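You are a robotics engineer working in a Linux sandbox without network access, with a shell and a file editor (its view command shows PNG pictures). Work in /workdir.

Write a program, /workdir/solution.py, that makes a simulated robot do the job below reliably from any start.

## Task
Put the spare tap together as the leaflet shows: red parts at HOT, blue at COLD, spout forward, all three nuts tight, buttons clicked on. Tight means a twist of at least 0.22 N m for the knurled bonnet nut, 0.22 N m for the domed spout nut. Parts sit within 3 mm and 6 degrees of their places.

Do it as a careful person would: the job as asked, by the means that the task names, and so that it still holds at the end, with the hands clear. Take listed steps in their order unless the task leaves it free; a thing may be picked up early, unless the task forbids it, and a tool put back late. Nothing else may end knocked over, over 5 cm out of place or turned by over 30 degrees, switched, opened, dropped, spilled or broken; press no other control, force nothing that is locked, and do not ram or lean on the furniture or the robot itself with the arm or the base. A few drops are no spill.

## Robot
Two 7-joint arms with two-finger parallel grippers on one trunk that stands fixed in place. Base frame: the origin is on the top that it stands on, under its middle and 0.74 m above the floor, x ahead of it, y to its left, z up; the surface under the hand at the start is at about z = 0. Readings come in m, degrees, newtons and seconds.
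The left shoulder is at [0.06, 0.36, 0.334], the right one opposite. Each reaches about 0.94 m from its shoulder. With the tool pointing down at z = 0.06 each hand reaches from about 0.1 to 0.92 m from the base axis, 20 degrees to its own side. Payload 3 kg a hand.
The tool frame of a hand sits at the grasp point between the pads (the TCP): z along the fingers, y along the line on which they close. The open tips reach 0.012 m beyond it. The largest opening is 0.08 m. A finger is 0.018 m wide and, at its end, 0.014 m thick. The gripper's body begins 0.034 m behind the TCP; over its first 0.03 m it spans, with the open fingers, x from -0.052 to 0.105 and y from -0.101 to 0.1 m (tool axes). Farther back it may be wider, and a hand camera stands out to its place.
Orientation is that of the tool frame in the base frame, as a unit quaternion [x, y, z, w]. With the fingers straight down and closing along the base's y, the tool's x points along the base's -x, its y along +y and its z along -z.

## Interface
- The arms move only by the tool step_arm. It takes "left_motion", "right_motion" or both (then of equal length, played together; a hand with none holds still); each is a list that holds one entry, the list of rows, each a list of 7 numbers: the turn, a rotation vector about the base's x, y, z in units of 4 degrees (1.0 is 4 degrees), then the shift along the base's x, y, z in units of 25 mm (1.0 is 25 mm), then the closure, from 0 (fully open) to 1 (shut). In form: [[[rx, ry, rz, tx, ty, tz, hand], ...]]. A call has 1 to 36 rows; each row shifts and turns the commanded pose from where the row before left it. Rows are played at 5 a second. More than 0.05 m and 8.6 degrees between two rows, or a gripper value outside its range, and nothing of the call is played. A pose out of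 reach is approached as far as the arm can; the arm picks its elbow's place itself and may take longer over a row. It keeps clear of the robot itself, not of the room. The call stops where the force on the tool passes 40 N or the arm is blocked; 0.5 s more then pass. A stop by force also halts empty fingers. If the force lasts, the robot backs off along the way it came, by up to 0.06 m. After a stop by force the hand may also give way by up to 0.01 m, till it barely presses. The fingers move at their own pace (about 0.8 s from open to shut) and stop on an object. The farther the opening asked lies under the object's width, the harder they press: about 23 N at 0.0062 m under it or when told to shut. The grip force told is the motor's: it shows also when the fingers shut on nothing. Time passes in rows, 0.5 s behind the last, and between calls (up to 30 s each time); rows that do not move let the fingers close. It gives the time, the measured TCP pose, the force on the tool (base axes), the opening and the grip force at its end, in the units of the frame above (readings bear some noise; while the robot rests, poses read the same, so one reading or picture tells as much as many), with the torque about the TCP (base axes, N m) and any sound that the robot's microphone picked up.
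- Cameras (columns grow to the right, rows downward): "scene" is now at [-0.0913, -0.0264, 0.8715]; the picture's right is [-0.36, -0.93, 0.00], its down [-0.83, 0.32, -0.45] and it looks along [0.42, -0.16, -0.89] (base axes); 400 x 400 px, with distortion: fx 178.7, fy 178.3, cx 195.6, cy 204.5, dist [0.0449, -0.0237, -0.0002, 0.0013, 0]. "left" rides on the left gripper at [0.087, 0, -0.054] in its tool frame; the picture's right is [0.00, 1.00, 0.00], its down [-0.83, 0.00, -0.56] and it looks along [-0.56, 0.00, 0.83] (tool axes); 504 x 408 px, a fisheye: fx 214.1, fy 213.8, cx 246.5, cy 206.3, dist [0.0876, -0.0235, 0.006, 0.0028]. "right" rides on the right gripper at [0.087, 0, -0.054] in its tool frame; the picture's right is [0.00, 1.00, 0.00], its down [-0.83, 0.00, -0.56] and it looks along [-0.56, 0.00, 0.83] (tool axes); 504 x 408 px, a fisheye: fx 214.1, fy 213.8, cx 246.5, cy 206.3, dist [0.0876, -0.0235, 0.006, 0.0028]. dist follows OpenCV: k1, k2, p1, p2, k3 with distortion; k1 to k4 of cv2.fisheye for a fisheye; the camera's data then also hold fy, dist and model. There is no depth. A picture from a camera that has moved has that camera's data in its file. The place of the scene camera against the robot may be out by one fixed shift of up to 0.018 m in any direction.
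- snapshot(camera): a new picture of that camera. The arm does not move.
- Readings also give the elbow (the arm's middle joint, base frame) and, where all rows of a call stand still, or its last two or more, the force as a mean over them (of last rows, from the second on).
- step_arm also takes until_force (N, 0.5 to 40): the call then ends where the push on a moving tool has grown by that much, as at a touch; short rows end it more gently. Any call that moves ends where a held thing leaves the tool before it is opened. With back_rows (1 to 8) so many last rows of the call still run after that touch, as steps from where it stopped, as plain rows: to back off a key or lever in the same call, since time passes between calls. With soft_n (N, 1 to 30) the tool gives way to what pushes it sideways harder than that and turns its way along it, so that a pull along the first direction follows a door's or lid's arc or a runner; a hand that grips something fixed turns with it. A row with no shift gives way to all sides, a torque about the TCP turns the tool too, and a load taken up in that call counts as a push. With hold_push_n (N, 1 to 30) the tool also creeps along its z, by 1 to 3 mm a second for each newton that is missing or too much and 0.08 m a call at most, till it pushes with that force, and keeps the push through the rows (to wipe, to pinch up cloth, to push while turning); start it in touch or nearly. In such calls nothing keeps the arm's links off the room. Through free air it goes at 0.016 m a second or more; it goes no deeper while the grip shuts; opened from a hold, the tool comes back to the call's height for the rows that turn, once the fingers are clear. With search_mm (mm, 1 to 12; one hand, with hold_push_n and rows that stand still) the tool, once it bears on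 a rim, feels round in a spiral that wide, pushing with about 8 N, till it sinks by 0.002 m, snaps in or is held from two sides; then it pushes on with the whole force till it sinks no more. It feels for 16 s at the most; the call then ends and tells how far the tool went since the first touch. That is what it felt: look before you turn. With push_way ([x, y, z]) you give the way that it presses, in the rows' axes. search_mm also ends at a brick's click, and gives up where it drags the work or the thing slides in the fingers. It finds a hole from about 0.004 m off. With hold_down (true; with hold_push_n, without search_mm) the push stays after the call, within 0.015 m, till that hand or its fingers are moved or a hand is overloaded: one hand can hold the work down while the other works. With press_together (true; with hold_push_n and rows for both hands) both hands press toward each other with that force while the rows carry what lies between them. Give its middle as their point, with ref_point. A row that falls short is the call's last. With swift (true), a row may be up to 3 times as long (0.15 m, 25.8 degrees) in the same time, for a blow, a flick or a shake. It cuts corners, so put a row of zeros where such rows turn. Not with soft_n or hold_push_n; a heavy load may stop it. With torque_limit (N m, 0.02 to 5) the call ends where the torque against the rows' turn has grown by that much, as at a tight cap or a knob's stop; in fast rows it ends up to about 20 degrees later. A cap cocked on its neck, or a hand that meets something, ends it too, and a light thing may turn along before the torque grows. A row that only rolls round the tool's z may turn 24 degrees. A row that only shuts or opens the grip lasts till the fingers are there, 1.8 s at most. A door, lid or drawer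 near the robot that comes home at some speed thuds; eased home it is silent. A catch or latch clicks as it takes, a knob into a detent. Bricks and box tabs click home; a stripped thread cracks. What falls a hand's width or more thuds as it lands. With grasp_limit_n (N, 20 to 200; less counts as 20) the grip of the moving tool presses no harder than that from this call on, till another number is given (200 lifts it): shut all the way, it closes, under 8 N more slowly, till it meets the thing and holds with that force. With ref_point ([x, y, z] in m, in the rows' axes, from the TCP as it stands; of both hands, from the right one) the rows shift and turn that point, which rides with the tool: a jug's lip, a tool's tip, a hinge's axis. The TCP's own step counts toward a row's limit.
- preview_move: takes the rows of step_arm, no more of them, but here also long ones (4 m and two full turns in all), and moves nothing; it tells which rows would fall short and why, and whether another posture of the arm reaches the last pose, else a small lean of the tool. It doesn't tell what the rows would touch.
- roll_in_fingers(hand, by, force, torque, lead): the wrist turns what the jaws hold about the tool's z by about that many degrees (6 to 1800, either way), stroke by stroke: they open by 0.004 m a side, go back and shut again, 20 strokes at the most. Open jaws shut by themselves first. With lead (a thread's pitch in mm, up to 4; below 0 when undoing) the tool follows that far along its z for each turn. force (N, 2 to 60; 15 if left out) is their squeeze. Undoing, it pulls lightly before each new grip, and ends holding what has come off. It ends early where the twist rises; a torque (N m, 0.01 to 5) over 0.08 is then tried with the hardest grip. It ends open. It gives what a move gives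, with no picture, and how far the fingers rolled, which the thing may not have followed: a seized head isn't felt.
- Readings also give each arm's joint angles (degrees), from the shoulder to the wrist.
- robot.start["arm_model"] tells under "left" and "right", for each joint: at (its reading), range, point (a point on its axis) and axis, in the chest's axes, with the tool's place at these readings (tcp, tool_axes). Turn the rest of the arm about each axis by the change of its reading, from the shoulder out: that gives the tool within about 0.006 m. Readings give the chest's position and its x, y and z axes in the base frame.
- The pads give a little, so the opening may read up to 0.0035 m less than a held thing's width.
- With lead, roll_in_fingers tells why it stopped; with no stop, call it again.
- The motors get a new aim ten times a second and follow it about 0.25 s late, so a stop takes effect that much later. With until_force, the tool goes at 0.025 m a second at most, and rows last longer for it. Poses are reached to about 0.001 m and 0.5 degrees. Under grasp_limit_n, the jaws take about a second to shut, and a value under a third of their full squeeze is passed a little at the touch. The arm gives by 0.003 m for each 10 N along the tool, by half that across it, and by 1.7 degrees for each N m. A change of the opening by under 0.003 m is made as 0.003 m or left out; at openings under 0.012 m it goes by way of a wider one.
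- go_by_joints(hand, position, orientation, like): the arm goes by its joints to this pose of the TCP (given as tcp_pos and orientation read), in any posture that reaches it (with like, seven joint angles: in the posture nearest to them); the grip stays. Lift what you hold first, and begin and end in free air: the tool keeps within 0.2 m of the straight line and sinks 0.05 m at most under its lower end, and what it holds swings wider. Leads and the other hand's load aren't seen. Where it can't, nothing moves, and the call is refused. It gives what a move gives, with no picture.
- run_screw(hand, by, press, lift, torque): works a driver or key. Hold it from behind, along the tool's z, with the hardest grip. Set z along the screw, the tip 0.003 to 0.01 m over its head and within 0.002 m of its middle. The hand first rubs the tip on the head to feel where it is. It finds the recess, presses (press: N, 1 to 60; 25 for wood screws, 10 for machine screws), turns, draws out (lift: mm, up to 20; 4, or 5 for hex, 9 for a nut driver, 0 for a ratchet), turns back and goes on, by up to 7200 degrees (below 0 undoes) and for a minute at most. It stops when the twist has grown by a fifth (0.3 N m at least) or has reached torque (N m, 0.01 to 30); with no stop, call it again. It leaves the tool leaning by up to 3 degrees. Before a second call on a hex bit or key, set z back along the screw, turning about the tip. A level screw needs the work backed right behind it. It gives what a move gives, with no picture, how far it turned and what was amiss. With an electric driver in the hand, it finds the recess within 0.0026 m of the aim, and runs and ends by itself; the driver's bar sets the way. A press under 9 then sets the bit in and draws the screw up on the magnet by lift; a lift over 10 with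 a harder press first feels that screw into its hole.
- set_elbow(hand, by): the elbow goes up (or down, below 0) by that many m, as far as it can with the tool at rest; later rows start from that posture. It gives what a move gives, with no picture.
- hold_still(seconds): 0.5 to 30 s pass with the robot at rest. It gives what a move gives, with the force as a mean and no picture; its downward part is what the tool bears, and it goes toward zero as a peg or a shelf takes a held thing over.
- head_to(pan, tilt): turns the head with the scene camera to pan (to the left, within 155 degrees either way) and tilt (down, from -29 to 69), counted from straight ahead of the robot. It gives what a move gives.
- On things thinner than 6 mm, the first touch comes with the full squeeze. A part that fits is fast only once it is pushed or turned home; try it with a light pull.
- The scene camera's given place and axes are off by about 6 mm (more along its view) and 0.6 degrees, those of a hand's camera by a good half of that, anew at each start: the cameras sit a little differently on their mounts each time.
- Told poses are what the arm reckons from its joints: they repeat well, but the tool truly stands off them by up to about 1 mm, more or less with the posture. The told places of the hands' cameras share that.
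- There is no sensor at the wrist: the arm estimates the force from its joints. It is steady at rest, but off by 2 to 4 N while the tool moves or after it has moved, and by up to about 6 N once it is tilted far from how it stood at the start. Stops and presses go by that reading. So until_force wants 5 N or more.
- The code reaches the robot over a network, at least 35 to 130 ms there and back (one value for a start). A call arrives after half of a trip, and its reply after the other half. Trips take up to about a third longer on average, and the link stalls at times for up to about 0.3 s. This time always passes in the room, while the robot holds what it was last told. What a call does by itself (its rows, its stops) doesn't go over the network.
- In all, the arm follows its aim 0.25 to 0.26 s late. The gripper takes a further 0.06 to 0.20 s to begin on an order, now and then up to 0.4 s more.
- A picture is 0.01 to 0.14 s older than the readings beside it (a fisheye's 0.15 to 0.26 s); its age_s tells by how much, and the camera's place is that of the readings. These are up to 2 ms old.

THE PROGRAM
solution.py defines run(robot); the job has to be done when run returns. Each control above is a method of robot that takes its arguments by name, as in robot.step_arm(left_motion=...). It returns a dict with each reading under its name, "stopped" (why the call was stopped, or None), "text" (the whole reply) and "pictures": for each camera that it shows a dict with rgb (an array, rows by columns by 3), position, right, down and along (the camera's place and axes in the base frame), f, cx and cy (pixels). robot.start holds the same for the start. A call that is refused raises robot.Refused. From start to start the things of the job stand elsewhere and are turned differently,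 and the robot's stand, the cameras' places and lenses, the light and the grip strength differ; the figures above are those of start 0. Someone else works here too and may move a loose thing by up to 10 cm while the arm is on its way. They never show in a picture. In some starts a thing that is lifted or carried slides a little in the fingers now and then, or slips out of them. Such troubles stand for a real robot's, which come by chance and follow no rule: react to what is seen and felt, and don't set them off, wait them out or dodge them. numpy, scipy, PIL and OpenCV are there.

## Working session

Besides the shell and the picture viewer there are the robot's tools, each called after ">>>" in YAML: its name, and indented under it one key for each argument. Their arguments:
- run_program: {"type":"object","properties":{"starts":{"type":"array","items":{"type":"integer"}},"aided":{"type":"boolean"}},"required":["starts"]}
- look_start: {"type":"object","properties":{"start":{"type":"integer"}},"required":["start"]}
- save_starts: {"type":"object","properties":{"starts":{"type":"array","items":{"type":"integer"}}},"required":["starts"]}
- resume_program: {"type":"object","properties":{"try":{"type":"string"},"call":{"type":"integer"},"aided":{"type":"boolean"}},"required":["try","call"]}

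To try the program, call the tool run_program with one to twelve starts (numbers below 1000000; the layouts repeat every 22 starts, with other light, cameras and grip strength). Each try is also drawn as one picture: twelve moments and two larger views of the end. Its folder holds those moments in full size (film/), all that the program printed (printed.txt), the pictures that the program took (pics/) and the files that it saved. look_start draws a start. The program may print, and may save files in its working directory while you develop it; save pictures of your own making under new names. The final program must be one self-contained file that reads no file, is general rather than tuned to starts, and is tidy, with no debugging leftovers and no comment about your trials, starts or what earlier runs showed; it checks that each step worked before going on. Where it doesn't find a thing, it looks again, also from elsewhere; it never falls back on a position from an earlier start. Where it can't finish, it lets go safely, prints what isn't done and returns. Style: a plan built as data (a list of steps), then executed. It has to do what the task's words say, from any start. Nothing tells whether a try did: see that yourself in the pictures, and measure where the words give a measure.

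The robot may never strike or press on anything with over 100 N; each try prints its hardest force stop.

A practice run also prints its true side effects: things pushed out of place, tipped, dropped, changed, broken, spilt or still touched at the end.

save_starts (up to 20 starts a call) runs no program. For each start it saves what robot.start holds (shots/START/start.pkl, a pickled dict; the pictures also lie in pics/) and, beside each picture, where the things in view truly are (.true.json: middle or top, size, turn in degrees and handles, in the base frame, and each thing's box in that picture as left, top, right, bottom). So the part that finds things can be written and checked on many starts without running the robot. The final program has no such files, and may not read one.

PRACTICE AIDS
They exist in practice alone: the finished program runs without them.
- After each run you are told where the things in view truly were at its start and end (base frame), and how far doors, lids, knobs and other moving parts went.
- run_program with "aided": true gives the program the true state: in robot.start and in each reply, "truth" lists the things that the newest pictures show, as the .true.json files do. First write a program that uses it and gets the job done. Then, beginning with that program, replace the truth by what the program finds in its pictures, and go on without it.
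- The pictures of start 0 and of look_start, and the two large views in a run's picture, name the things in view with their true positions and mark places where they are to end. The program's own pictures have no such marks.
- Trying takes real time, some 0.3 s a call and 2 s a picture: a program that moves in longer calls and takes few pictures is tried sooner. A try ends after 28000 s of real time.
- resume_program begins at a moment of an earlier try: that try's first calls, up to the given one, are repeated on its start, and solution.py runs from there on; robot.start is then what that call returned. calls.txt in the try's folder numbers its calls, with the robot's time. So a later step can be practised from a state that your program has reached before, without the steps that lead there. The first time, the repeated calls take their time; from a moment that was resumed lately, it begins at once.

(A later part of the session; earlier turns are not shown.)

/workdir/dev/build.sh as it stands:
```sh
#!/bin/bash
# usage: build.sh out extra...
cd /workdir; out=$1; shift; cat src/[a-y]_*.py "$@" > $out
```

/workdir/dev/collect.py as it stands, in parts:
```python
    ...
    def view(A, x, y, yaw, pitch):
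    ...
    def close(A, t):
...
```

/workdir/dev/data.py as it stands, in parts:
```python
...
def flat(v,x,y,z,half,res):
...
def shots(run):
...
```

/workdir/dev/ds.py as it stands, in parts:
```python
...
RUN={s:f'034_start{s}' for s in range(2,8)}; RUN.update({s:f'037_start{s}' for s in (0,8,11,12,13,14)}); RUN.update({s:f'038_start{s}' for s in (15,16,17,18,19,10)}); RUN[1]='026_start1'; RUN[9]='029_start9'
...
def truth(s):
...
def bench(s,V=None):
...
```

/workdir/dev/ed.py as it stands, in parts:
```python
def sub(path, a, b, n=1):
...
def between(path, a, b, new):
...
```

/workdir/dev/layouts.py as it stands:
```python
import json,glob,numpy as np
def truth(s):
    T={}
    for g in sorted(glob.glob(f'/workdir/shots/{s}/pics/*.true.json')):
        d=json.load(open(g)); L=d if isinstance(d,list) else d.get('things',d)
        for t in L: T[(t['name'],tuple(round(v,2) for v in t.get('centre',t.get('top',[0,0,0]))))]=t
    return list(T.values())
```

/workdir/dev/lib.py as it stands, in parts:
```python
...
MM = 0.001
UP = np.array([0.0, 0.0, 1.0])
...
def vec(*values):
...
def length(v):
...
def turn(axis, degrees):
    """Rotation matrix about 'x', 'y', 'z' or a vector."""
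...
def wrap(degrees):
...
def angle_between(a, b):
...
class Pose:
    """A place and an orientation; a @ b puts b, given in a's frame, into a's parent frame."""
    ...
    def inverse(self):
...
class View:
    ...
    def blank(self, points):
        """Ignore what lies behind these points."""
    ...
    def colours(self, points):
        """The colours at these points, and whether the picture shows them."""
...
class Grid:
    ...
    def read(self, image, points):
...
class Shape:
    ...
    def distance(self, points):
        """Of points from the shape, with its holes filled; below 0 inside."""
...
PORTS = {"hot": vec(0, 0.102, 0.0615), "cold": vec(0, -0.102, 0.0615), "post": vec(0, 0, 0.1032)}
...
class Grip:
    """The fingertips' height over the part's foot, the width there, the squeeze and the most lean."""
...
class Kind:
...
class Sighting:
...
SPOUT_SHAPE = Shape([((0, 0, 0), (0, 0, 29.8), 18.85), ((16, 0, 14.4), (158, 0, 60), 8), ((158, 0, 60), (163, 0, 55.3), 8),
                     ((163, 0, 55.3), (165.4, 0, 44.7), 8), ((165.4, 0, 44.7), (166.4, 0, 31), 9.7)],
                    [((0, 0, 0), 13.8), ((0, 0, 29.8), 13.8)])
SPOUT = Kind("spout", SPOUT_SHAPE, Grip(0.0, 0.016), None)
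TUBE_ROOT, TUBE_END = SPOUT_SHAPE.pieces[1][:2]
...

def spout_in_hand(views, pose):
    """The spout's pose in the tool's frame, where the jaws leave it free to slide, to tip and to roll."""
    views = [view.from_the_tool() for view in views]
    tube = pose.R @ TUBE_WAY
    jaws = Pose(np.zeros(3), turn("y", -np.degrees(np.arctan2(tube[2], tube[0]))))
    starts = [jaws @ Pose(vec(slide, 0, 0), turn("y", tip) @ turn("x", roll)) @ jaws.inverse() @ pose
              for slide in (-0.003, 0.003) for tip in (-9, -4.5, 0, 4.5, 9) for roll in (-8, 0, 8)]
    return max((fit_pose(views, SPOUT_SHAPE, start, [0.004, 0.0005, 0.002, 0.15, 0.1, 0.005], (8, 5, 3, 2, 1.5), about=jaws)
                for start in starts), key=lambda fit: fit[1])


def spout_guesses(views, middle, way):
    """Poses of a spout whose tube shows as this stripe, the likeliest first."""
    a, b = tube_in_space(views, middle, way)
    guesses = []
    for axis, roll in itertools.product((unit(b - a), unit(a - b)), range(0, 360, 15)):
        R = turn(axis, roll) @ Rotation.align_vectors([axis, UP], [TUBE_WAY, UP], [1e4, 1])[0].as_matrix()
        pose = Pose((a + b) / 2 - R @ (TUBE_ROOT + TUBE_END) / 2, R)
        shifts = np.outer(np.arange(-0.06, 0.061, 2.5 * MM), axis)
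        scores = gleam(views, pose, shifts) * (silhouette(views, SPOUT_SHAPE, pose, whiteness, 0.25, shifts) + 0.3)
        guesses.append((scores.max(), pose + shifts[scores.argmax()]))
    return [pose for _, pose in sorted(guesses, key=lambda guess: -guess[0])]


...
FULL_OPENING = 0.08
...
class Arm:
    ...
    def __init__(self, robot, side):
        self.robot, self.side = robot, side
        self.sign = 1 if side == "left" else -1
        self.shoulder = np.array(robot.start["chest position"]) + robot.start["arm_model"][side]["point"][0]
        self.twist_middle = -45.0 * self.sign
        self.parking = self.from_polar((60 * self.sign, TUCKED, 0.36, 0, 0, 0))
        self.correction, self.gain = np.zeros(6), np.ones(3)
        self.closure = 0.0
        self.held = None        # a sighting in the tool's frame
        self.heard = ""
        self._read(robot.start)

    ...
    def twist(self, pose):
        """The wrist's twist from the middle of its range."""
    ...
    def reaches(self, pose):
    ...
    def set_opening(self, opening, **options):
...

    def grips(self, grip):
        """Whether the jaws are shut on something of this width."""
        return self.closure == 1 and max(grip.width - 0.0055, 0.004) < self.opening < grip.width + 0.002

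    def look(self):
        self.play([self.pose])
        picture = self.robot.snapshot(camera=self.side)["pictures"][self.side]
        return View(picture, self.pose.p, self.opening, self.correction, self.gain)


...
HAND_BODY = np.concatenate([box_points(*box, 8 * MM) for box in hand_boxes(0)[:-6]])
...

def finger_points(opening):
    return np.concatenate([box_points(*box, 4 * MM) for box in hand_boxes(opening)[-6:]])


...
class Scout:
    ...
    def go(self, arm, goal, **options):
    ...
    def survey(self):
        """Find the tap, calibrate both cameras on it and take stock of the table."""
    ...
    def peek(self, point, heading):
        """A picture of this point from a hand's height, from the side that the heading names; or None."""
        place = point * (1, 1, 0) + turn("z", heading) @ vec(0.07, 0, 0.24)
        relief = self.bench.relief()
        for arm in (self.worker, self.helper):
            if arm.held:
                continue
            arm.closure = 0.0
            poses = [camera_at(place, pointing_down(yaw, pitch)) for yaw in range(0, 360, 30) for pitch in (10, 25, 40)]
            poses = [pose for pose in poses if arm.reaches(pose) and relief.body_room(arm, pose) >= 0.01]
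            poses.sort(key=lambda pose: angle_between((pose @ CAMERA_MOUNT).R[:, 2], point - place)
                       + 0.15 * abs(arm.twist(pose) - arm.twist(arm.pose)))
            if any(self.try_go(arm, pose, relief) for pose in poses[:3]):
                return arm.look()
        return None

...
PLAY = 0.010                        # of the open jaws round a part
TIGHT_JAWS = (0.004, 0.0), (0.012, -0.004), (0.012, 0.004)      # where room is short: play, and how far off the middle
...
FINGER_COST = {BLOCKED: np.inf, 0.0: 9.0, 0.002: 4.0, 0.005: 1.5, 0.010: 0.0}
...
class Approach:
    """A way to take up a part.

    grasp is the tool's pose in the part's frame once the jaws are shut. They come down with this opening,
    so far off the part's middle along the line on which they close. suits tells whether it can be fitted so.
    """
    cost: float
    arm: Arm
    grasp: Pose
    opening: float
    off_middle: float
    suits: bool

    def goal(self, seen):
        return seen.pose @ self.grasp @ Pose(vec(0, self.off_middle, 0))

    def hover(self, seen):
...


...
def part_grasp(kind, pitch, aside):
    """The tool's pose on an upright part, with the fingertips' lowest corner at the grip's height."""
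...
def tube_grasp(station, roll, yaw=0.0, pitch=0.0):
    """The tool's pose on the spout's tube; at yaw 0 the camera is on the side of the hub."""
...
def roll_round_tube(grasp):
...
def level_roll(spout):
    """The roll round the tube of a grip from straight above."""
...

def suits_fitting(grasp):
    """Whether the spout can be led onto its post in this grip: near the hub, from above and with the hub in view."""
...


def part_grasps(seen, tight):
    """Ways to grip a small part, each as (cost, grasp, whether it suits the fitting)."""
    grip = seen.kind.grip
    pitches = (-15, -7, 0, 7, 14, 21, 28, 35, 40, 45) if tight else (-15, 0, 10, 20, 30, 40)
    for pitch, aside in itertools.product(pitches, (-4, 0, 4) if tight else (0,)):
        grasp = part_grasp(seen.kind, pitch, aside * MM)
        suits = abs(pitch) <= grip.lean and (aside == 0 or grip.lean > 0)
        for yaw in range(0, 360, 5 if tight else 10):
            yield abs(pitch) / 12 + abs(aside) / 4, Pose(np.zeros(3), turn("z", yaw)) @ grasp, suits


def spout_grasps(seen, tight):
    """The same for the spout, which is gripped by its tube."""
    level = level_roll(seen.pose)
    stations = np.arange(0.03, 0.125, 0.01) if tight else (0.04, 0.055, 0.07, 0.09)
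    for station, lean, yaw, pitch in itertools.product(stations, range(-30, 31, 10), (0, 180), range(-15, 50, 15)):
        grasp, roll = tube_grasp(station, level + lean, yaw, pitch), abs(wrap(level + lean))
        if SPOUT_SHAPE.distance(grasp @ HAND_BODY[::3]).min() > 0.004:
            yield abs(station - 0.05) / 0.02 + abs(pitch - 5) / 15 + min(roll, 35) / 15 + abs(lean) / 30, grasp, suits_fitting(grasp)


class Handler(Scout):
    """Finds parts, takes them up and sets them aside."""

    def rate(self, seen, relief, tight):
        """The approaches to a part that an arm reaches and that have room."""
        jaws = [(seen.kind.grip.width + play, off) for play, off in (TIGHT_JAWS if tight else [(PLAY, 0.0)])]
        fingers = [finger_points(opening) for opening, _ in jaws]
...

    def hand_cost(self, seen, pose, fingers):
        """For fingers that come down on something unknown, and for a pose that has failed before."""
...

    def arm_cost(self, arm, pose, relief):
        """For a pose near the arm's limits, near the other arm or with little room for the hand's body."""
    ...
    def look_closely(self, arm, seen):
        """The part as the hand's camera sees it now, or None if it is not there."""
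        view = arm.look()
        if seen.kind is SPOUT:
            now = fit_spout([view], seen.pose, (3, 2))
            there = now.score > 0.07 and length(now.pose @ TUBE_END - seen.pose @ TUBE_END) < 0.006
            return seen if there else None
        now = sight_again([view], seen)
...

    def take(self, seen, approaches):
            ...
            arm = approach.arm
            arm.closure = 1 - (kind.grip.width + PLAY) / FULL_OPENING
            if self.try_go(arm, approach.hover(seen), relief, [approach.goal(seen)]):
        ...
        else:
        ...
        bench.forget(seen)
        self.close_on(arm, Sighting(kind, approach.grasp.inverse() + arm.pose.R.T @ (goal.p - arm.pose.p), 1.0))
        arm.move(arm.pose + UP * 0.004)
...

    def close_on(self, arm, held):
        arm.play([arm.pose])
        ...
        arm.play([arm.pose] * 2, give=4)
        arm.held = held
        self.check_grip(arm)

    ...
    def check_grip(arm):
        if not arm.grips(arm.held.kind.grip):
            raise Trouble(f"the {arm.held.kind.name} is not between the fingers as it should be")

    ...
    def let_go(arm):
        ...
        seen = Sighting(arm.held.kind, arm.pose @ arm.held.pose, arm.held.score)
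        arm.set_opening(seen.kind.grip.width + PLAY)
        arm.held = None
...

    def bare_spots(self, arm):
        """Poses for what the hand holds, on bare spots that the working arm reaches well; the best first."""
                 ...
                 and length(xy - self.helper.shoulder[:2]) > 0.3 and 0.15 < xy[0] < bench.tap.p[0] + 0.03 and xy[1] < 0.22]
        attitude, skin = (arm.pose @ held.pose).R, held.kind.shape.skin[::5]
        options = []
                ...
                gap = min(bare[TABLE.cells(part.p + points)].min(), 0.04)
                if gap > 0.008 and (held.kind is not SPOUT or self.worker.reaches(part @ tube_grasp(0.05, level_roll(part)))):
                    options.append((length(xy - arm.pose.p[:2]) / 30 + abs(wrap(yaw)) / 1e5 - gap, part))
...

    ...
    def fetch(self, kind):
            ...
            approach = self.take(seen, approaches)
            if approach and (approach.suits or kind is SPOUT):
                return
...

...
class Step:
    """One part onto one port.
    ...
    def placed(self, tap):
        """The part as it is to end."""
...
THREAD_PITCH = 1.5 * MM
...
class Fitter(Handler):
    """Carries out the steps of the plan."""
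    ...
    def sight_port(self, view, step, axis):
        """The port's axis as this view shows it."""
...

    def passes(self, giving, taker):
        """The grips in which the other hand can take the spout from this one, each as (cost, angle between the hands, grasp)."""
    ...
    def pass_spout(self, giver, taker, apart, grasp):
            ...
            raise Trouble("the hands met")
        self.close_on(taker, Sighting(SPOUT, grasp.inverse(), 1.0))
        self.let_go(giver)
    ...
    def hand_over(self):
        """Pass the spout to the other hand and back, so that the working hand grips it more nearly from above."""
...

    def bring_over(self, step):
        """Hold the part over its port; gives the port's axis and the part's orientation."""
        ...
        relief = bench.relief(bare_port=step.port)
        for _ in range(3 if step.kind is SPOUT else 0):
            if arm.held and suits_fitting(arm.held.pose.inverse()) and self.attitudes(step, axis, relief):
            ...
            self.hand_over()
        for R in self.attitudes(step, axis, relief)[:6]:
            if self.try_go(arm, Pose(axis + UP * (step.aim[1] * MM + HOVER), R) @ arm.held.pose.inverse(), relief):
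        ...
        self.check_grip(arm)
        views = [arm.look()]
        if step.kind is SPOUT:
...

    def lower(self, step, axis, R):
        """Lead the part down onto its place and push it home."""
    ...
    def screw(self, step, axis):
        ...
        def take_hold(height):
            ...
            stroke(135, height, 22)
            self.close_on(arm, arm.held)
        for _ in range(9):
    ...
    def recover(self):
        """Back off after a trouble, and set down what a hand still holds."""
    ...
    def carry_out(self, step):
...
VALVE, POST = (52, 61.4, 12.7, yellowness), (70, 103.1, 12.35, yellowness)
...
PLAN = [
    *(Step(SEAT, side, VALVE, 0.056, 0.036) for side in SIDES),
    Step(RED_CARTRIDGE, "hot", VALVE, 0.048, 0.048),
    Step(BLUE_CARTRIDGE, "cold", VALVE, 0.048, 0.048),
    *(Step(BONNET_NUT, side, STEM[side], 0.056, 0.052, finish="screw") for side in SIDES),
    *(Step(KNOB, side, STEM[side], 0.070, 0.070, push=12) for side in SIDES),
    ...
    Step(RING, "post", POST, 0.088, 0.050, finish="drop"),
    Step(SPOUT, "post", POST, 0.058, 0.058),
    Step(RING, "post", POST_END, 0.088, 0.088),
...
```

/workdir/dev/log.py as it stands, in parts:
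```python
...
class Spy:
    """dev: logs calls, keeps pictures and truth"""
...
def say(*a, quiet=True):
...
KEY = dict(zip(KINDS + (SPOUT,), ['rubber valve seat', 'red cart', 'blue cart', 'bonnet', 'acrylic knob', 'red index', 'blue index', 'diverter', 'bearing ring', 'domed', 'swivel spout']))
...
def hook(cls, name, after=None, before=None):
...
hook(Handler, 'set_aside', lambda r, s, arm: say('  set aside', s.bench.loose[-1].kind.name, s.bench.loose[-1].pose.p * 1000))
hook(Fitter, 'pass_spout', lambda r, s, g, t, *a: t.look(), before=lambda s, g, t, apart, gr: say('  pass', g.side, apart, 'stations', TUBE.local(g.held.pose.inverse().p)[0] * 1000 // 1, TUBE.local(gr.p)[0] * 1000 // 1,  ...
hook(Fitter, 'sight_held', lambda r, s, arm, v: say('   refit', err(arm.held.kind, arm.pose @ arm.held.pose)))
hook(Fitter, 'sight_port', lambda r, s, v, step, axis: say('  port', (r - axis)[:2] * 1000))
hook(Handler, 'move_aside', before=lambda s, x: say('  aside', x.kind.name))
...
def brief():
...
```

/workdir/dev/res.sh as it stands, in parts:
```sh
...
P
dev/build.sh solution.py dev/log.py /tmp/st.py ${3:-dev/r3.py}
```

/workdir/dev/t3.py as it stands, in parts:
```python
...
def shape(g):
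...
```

```bash
cd /workdir; export OMP_NUM_THREADS=1 OPENBLAS_NUM_THREADS=1; dev/build.sh dev/lib.py; cd dev; cat > t40.py <<'E'
from ds import *
tiles=[]
for s in range(20):
    t=[t for t in truth(s) if 'swivel' in t['name']][0]; c=vec(*t['centre'])
    V=[v for v in shots(RUN[s])[:24] if v.tag=='sweep']
    V=[v for v in V if v.colours(np.array([c+(.09,0,0),c-(.09,0,0),c+(0,.09,0),c-(0,.09,0)]))[1].sum()>=3]
    v=min(V,key=lambda v:length((v.pose.p-c)[:2]))
    im=flat(v,c[0],c[1],0.025,0.135,0.001).copy(); cv2.putText(im,f"{s} t{t['tilt']}",(4,16),0,.55,(255,255,0),2); tiles.append(im)
cv2.imwrite('/tmp/m.png',np.vstack([np.hstack(tiles[i:i+5]) for i in range(0,20,5)])[...,::-1])
E
python t40.py; grep -h "STEP 12" -A60 ../runs/034_start4/calls.log | grep -v preview | head -40 | cut -c1-170
```

```text
## [510 753s] STEP 12 spout at the post
512 759 take r 23 rz82 dz-69.6 c0.68  [ 331.1 -428.5   80.9] F [ 1.5  0.  -0.8] Tz0.14 op26.2 gf0  
513 760 look_closely r 1 rz0 dz0.0 c0.68  [ 331.  -428.6   81. ] F [ 1.4  0.1 -0.7] Tz0.15 op26.2 gf0  
514 snapshot {'camera': 'right'} []
## [514 760s]   close spout [ 388.9 -455. ] right lean24 0.26 moved [0. 0.] true-est [-1.7  0.1  0.3] tilt 5/6 yaw -114.0/246
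515 761 take r 2 rz0 dz0.0 c0.68  [ 331.  -428.6   81. ] F [ 1.5  0.  -0.7] Tz0.16 op26.2 gf0  
516 764 take r 11 rz0 dz-40.0 c0.68 {'until_force': 8} [ 330.9 -428.4   41.2] F [-0.3 -0.8 -1.8] Tz-0.01 op26.2 gf0  
517 764 take r 1 rz0 dz0.0 c0.68  [ 330.9 -428.3   41.3] F [-0.3 -0.8 -1.8] Tz0.00 op26.2 gf0  
518 765 take r 1 rz0 dz0.0 c1.00 {'grasp_limit_n': 200.0} [ 330.9 -428.3   41.3] F [-0.7  0.  -1.2] Tz0.01 op17.6 gf33  
519 766 take r 2 rz0 dz0.0 c1.00  [ 330.9 -428.3   41.3] F [ 0.1 -0.7 -1.6] Tz-0.02 op17.6 gf33  
520 767 take r 2 rz0 dz4.0 c1.00  [ 330.2 -428.1   44.9] F [-0.2 -0.8 -3.5] Tz-0.03 op17.6 gf33  
521 769 take r 5 rz0 dz36.5 c1.00  [ 331.6 -429.7   81.6] F [ 0.8 -1.1 -2.8] Tz0.05 op17.6 gf33  
522 769 carry_out r 1 rz0 dz0.0 c1.00  [ 331.7 -429.7   81.6] F [ 0.8 -1.1 -2.8] Tz0.05 op17.6 gf33  
523 snapshot {'camera': 'right'} []
## [523 769s]    held true-est [-0.7 -0.9  0.3] tilt 6/6 yaw -113.0/246 op17.6
525 773 bring_over r 15 rz24 dz83.7 c1.00  [ 373.9 -150.   165.7] F [-1.  -0.6 -2.7] Tz0.01 op17.6 gf34  
526 774 bring_over r 1 rz0 dz0.0 c1.00  [ 373.9 -150.1  165.7] F [-1.  -0.6 -2.7] Tz0.02 op17.6 gf33  
527 snapshot {'camera': 'right'} []
## [527 774s]    held true-est [ 0.2 -1.6  0.9] tilt 3/0 yaw -89.0/-90 op17.6
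528 775 bring_over r 3 rz0 dz15.0 c1.00  [ 373.9 -109.8  180.2] F [ 0.1 -1.1 -2.4] Tz-0.01 op17.6 gf33  
529 776 bring_over r 1 rz0 dz0.0 c1.00  [ 373.8 -109.8  180.6] F [ 0.  -1.1 -2.5] Tz-0.01 op17.6 gf33  
530 snapshot {'camera': 'right'} []
## [530 776s]    held true-est [ 0.2 -1.6 -0.1] tilt 3/0 yaw -89.0/-90 op17.6
531 777 bring_over r 3 rz0 dz-15.0 c1.00  [ 373.7 -149.9  165.3] F [ 0.4  0.2 -3.3] Tz0.08 op17.6 gf33  
## [531 777s]    refit true-est [-3.2 -1.5 -1.8] tilt 3/10 yaw -89.0/-87
## [531 777s]   port [-0.1  0.2]
532 781 lower r 4 rz-3 dz-24.3 c1.00  [ 370.4 -149.6  141.5] F [ 0.1 -0.1 -1.7] Tz0.11 op17.6 gf34  
533 786 lower r 36 rz0 dz-53.9 c1.00 {'until_force': 6.0} [ 370.6 -149.3  116.7] F [ 2.   0.9 -3.8] Tz0.24 op17.6 gf33 ['stopped in row 19 (right hand): the force on the 
534 803 lower r 2 rz0 dz0.0 c1.00 {'hold_push_n': 8, 'search_mm': 4, 'push_way': [0, 0, -1]} [ 368.7 -148.8  112.1] F [-1.5  2.   4.1] Tz0.48 op17.8 gf33  
   TEXT 
## [534 803s] 12 Trouble: the spout at the post does not go in @ carry_out:1840 > lower:1779
535 804  r 6 rz0 dz50.0 c1.00  [ 369.6 -150.5  159.6] F [ 1.3 -0.7 -3.1] Tz0.09 op17.8 gf33  
537 810 set_aside r 17 rz-30 dz-87.6 c1.00  [ 361.9 -557.9   72.1] F [ 0.1  0.1 -2.1] Tz0.05 op17.8 gf33  
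538 set_elbow {'hand': 'right', 'by': 0.3} []
539 813 set_aside r 9 rz0 dz-34.2 c1.00 {'until_force': 6} [ 363.5 -557.4   38.2] F [ 0.1  1.1 -3.9] Tz0.13 op17.8 gf34  
540 815 set_aside r 7 rz-0 dz-8.0 c1.00 {'until_force': 6} [ 363.2 -557.3   30.5] F [ 0.4 -0.2 -2.6] Tz0.15 op17.8 gf33  
541 816 set_aside r 1 rz0 dz0.0 c0.68  [ 363.2 -557.4   29.8] F [ 0.1 -0.6 -1.2] Tz0.17 op25.7 gf0  
542 818 set_aside r 3 rz0 dz40.0 c0.68  [ 362.7 -557.4   70.1] F [-0.2 -1.2 -1.3] Tz0.06 op25.7 gf0  
## [542 818s]   scan [ 360.  -555.9   29.1]
544 819 scan r 5 rz1 dz102.3 c0.00  [ 364.1 -517.7  172.7] F [ 0.4 -0.7 -0.3] Tz0.11 op79.8 gf0  
```

View /tmp/m.png

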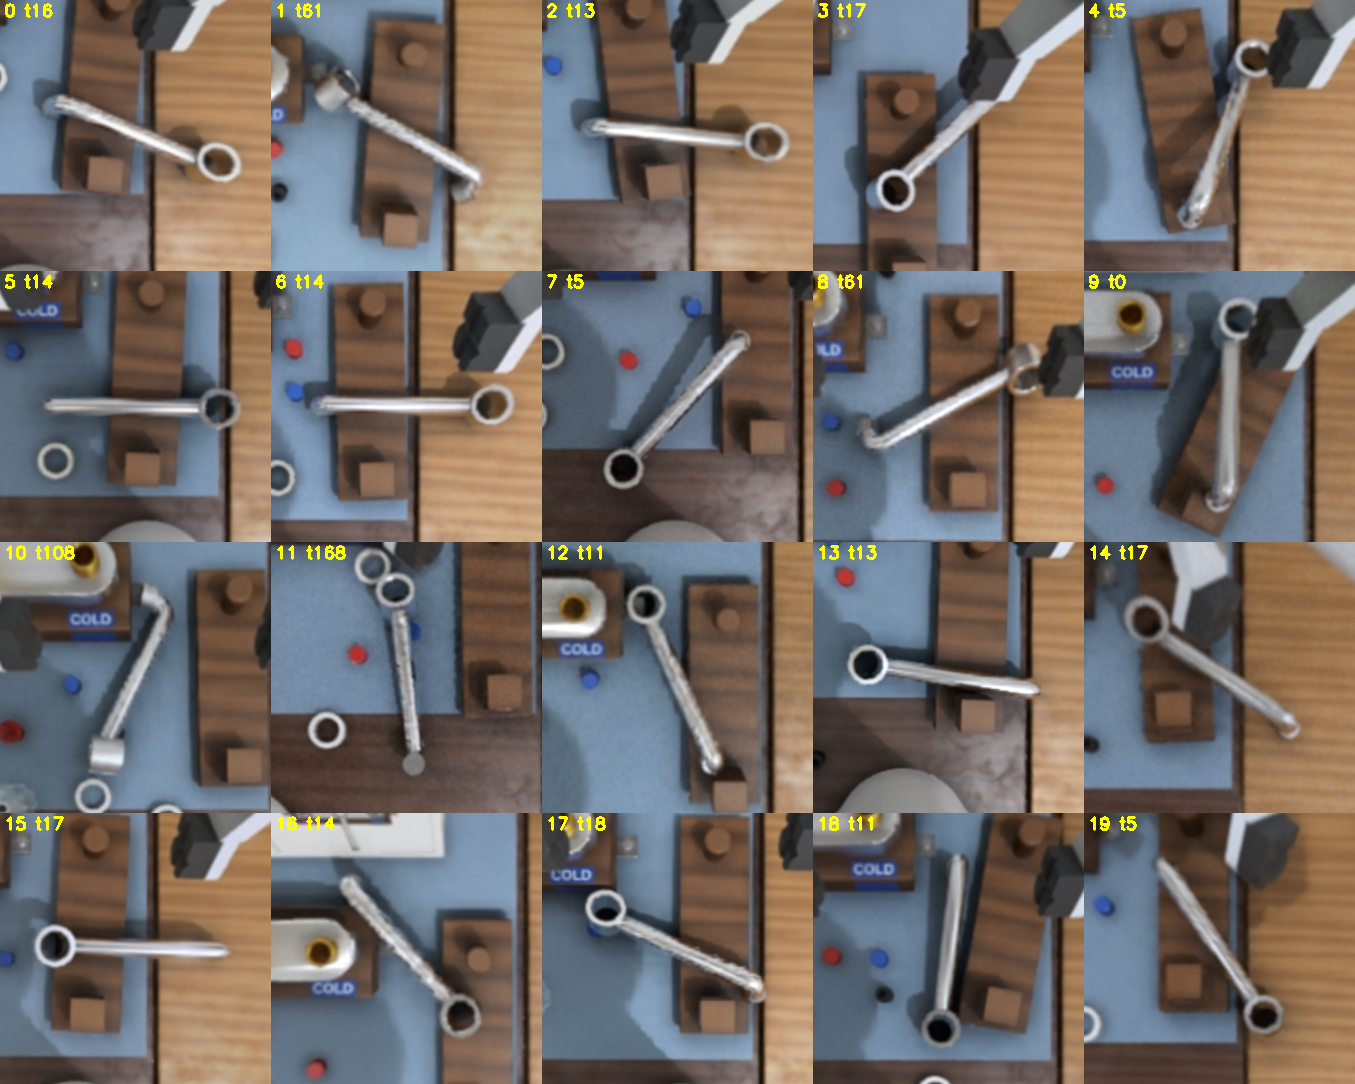

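```bash
cd /workdir; cat dev/ed.py; cp -r src /tmp/src_ctx6; PYTHONPATH=dev python - <<'E'
from ed import *
sub('src/e_spout.py','SPOUT = Kind("spout", SPOUT_SHAPE, Grip(0.0, 0.016), None)','SPOUT = Kind("spout", SPOUT_SHAPE, Grip(0.013, 0.038), None)\nSPOUT_AT_REST = turn("y", 11.5)     # upright on a table, on its hub and its nozzle\nTUBE_WIDTH = 0.018')
between('src/e_spout.py','def spout_in_hand','def spout_guesses','')
sub('src/g_arm.py','''        self.held = None        # a sighting in the tool's frame
''','''        self.held = None        # a sighting in the tool's frame
        self.width = 0.0        # of that part, where it is gripped
''')
between('src/g_arm.py','    def grips(self, grip)','    def look(self)','''    def grips(self):
        """Whether the jaws are shut on something as wide as the part that they are to hold."""
        return self.closure == 1 and max(self.width - 0.0055, 0.004) < self.opening < self.width + 0.002

''')
p='src/j_handle.py'
sub(p,'''    grasp is the tool's pose in the part's frame once the jaws are shut. They come down with this opening,
    so far off the part's middle along the line on which they close. suits tells whether it can be fitted so.''','''    grasp is the tool's pose in the part's frame once the jaws are shut to this width. They come down with this
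    opening, so far off the part's middle along the line on which they close. suits tells whether it can be fitted so.''')
sub(p,'''    grasp: Pose
    opening''','''    grasp: Pose
    width: float
    opening''')
between(p,'def suits_fitting','class Handler','''def part_grasps(seen, tight):
    """Ways to grip a small part, each as (cost, grasp, width, whether it suits the fitting)."""
    grip = seen.kind.grip
    pitches = (-15, -7, 0, 7, 14, 21, 28, 35, 40, 45) if tight else (-15, 0, 10, 20, 30, 40)
    for pitch, aside in itertools.product(pitches, (-4, 0, 4) if tight else (0,)):
        grasp = part_grasp(seen.kind, pitch, aside * MM)
        suits = abs(pitch) <= grip.lean and (aside == 0 or grip.lean > 0)
        for yaw in range(0, 360, 5 if tight else 10):
            yield abs(pitch) / 12 + abs(aside) / 4, Pose(np.zeros(3), turn("z", yaw)) @ grasp, grip.width, suits


def spout_grasps(seen, tight):
    """The same for the spout, which is fitted by its hub but may be moved by its tube."""
    options, level = [], level_roll(seen.pose)
    if angle_between(seen.pose.R[:, 2], UP) < 35:
        for back, yaw, pitch in itertools.product((0, 180), range(-30, 31, 10), (-10, 0, 10, 20)):
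            grasp = Pose(np.zeros(3), turn("z", back + yaw)) @ part_grasp(SPOUT, pitch, 0)
            options.append((abs(pitch) / 8 + (2 - abs(yaw) / 30 if back else abs(yaw) / 60), grasp, SPOUT.grip.width, True))
    stations = np.arange(0.03, 0.125, 0.01) if tight else (0.04, 0.055, 0.07, 0.09)
    for station, lean, yaw, pitch in itertools.product(stations, range(-30, 31, 10), (0, 180), range(-15, 50, 15)):
        cost = abs(station - 0.05) / 0.02 + abs(pitch - 5) / 15 + min(abs(wrap(level + lean)), 35) / 15 + abs(lean) / 30
        options.append((cost, tube_grasp(station, level + lean, yaw, pitch), TUBE_WIDTH, False))
    return [option for option in options if SPOUT_SHAPE.distance(option[1] @ HAND_BODY[::3]).min() > 0.004]


''')
between(p,'        jaws = [(seen.kind.grip.width','    def hand_cost','''        for cost, grasp, width, suits in (spout_grasps if seen.kind is SPOUT else part_grasps)(seen, tight):
            if seen.kind is SPOUT:
                suits = suits and self.worker.reaches(self.bench.tap @ Pose(PORTS["post"], turn("z", 180)) @ grasp)
            for play, off in TIGHT_JAWS if tight else [(PLAY, 0.0)]:
                pose = seen.pose @ grasp @ Pose(vec(0, off, 0))
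                fingers = pose @ finger_points(width + play)
                room = FINGER_COST[relief.room(fingers)]
                if room == np.inf:
                    continue
                total = cost + room + 3 * tight + abs(off) / 0.001 + self.hand_cost(seen, pose, fingers)
                for arm in self.arms:
                    fits = suits and arm is self.worker
                    extra = self.arm_cost(arm, pose, relief) + 6 * (not fits)
                    if extra < np.inf:
                        yield Approach(total + extra, arm, grasp, width, width + play, off, fits)

''')
sub('src/h_bench.py','def finger_points','@functools.lru_cache(maxsize=64)\ndef finger_points')
sub(p,'arm.closure = 1 - (kind.grip.width + PLAY) / FULL_OPENING','arm.closure = 1 - (approach.width + PLAY) / FULL_OPENING')
sub(p,'(goal.p - arm.pose.p), 1.0))','(goal.p - arm.pose.p), 1.0), approach.width)')
sub(p,'def close_on(self, arm, held):','def close_on(self, arm, held, width):')
sub(p,'        arm.held = held\n','        arm.held, arm.width = held, width\n')
sub(p,'arm.grips(arm.held.kind.grip)','arm.grips()')
sub(p,'arm.set_opening(seen.kind.grip.width + PLAY)','arm.set_opening(arm.width + PLAY)')
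sub(p,'attitude, skin = (arm.pose @ held.pose).R, held.kind.shape.skin[::5]','attitude, skin = SPOUT_AT_REST if held.kind is SPOUT else np.eye(3), held.kind.shape.skin[::5]')
sub(p,'self.worker.reaches(part @ tube_grasp(0.05, level_roll(part)))','self.worker.reaches(part @ part_grasp(SPOUT, 0, 0))')
sub(p,'if approach and (approach.suits or kind is SPOUT):','if approach and approach.suits:')
sub(p,'''        relief = self.bench.relief()
        poses = (part @''','''        if arm.held.kind is SPOUT:
            arm = self.right_the_spout(arm)
        relief = self.bench.relief()
        poses = (part @''')
k='src/k_fit.py'
s=open(k).read(); a=s.index('    def passes('); b=s.index('    def bring_over'); blk=s[a:b]; open(k,'w').write(s[:a]+s[b:])
blk=blk.replace('Sighting(SPOUT, grasp.inverse(), 1.0))','Sighting(SPOUT, grasp.inverse(), 1.0), TUBE_WIDTH)')
blk+='''    def right_the_spout(self, arm):
        """Pass the spout from hand to hand until it can be set down upright; gives the arm that then holds it."""
        for _ in range(3):
            if arm.width > TUBE_WIDTH or abs(roll_round_tube(arm.held.pose.inverse())) < 15:
                break
            self.hand_over()
            arm = self.worker
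        return arm

'''
sub(p,'    def bare_spots(self',blk+'    def bare_spots(self')
between(k,'        for _ in range(3 if step.kind is SPOUT else 0)','        for R in self.attitudes','')
between(k,'        views = [arm.look()]','    def lower','''        view = arm.look()
        view.blank(view.tool @ arm.held.pose @ step.kind.shape.skin)
        return self.sight_port(view, step, axis), R

''')
sub(k,'self.close_on(arm, arm.held)','self.close_on(arm, arm.held, arm.width)')
sub(k,'arm.grips(arm.held.kind.grip)','arm.grips()')
sub('src/l_plan.py','Step(SPOUT, "post", POST, 0.058, 0.058)','Step(SPOUT, "post", POST, 0.058, 0.058, push=12)')
sub('dev/log.py',"hook(Fitter, 'pass_spout'","hook(Handler, 'pass_spout'")
between('dev/log.py',"hook(Fitter, 'sight_held'","hook(Fitter, 'sight_port'",'')
E
cat > dev/r2.py <<'E'

def nut_truth(arm, key):
    arm.look(); T = [t for t in SPY.truth if key in t['name']]
    return [(t['yaw'], round(t['centre'][2] * 1000, 1)) for t in T if length(vec(*t['centre'][:2]) - arm.pose.p[:2]) < .02]
def _screw(self, step, axis):
    arm, grip = self.worker, step.kind.grip; key = KEY[step.kind]
    low = step.home + grip.height + 0.013
    def stroke(to_twist, height, stride, **options):
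        start, angle = arm.pose, to_twist - arm.twist(arm.pose)
        count = max(1, int(np.ceil(abs(angle) / stride)))
        shift = vec(*axis[:2], height) - start.p
        st = arm.play([Pose(start.p + shift * k / count, turn("z", angle * k / count) @ start.R) for k in range(1, count + 1)], **options)
        return st, round(arm.twist(start) - arm.twist(arm.pose))
    def take_hold(height, at=135):
        arm.set_opening(grip.width + PLAY); stroke(at, height, 22); self.close_on(arm, arm.held, arm.width)
    for k in range(6):
        lead = (arm.twist(arm.pose) + 135) / 360 * THREAD_PITCH
        y0 = nut_truth(arm, key)
        st, a = stroke(-135, arm.pose.p[2] - lead, 15, give=4, torque_limit=0.55)
        say('  stroke', bool(st), a, y0, nut_truth(arm, key))
        take_hold(low + THREAD_PITCH * 0.75)
    for closed in (0, 1):
        out = []
        for tl in (.15, .2, .25, .3, .35, .4, .45, .5, .6, .7):
            arm.set_opening(grip.width + PLAY); stroke(60, low, 22)
            if closed: self.close_on(arm, arm.held, arm.width)
            st, a = stroke(0, low, 4, give=4, torque_limit=tl); out.append(a)
        say('  ladder', closed, out, nut_truth(arm, key))
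Fitter.screw = _screw
def run(robot):
    global SPY
    SPY = Spy(robot); f = Fitter(SPY)
    try:
        f.survey(); f.assembled = [s.placed(f.bench.tap) for s in PLAN]
        for step in PLAN[10:]:
            for k in range(2):
                try:
                    f.carry_out(step); break
                except Trouble:
                    say(SPY.step, brief(), quiet=False); f.recover()
        f.go(f.worker, f.worker.parking); say('finished', quiet=False)
    except Exception:
        say(SPY.step, brief(), quiet=False)
E
dev/build.sh solution.py dev/log.py dev/r2.py; dev/build.sh dev/lib.py; python -m pyflakes solution.py | head
```

```text
def sub(path, a, b, n=1):
    path='/workdir/'+path; s=open(path).read(); assert a in s, (path, a); open(path,'w').write(s.replace(a,b) if n==0 else s.replace(a,b,n))
def between(path, a, b, new):
    path='/workdir/'+path; s=open(path).read(); i=s.index(a); j=s.index(b,i) if b else len(s); open(path,'w').write(s[:i]+new+s[j:])
python3.13: No module named pyflakes
```

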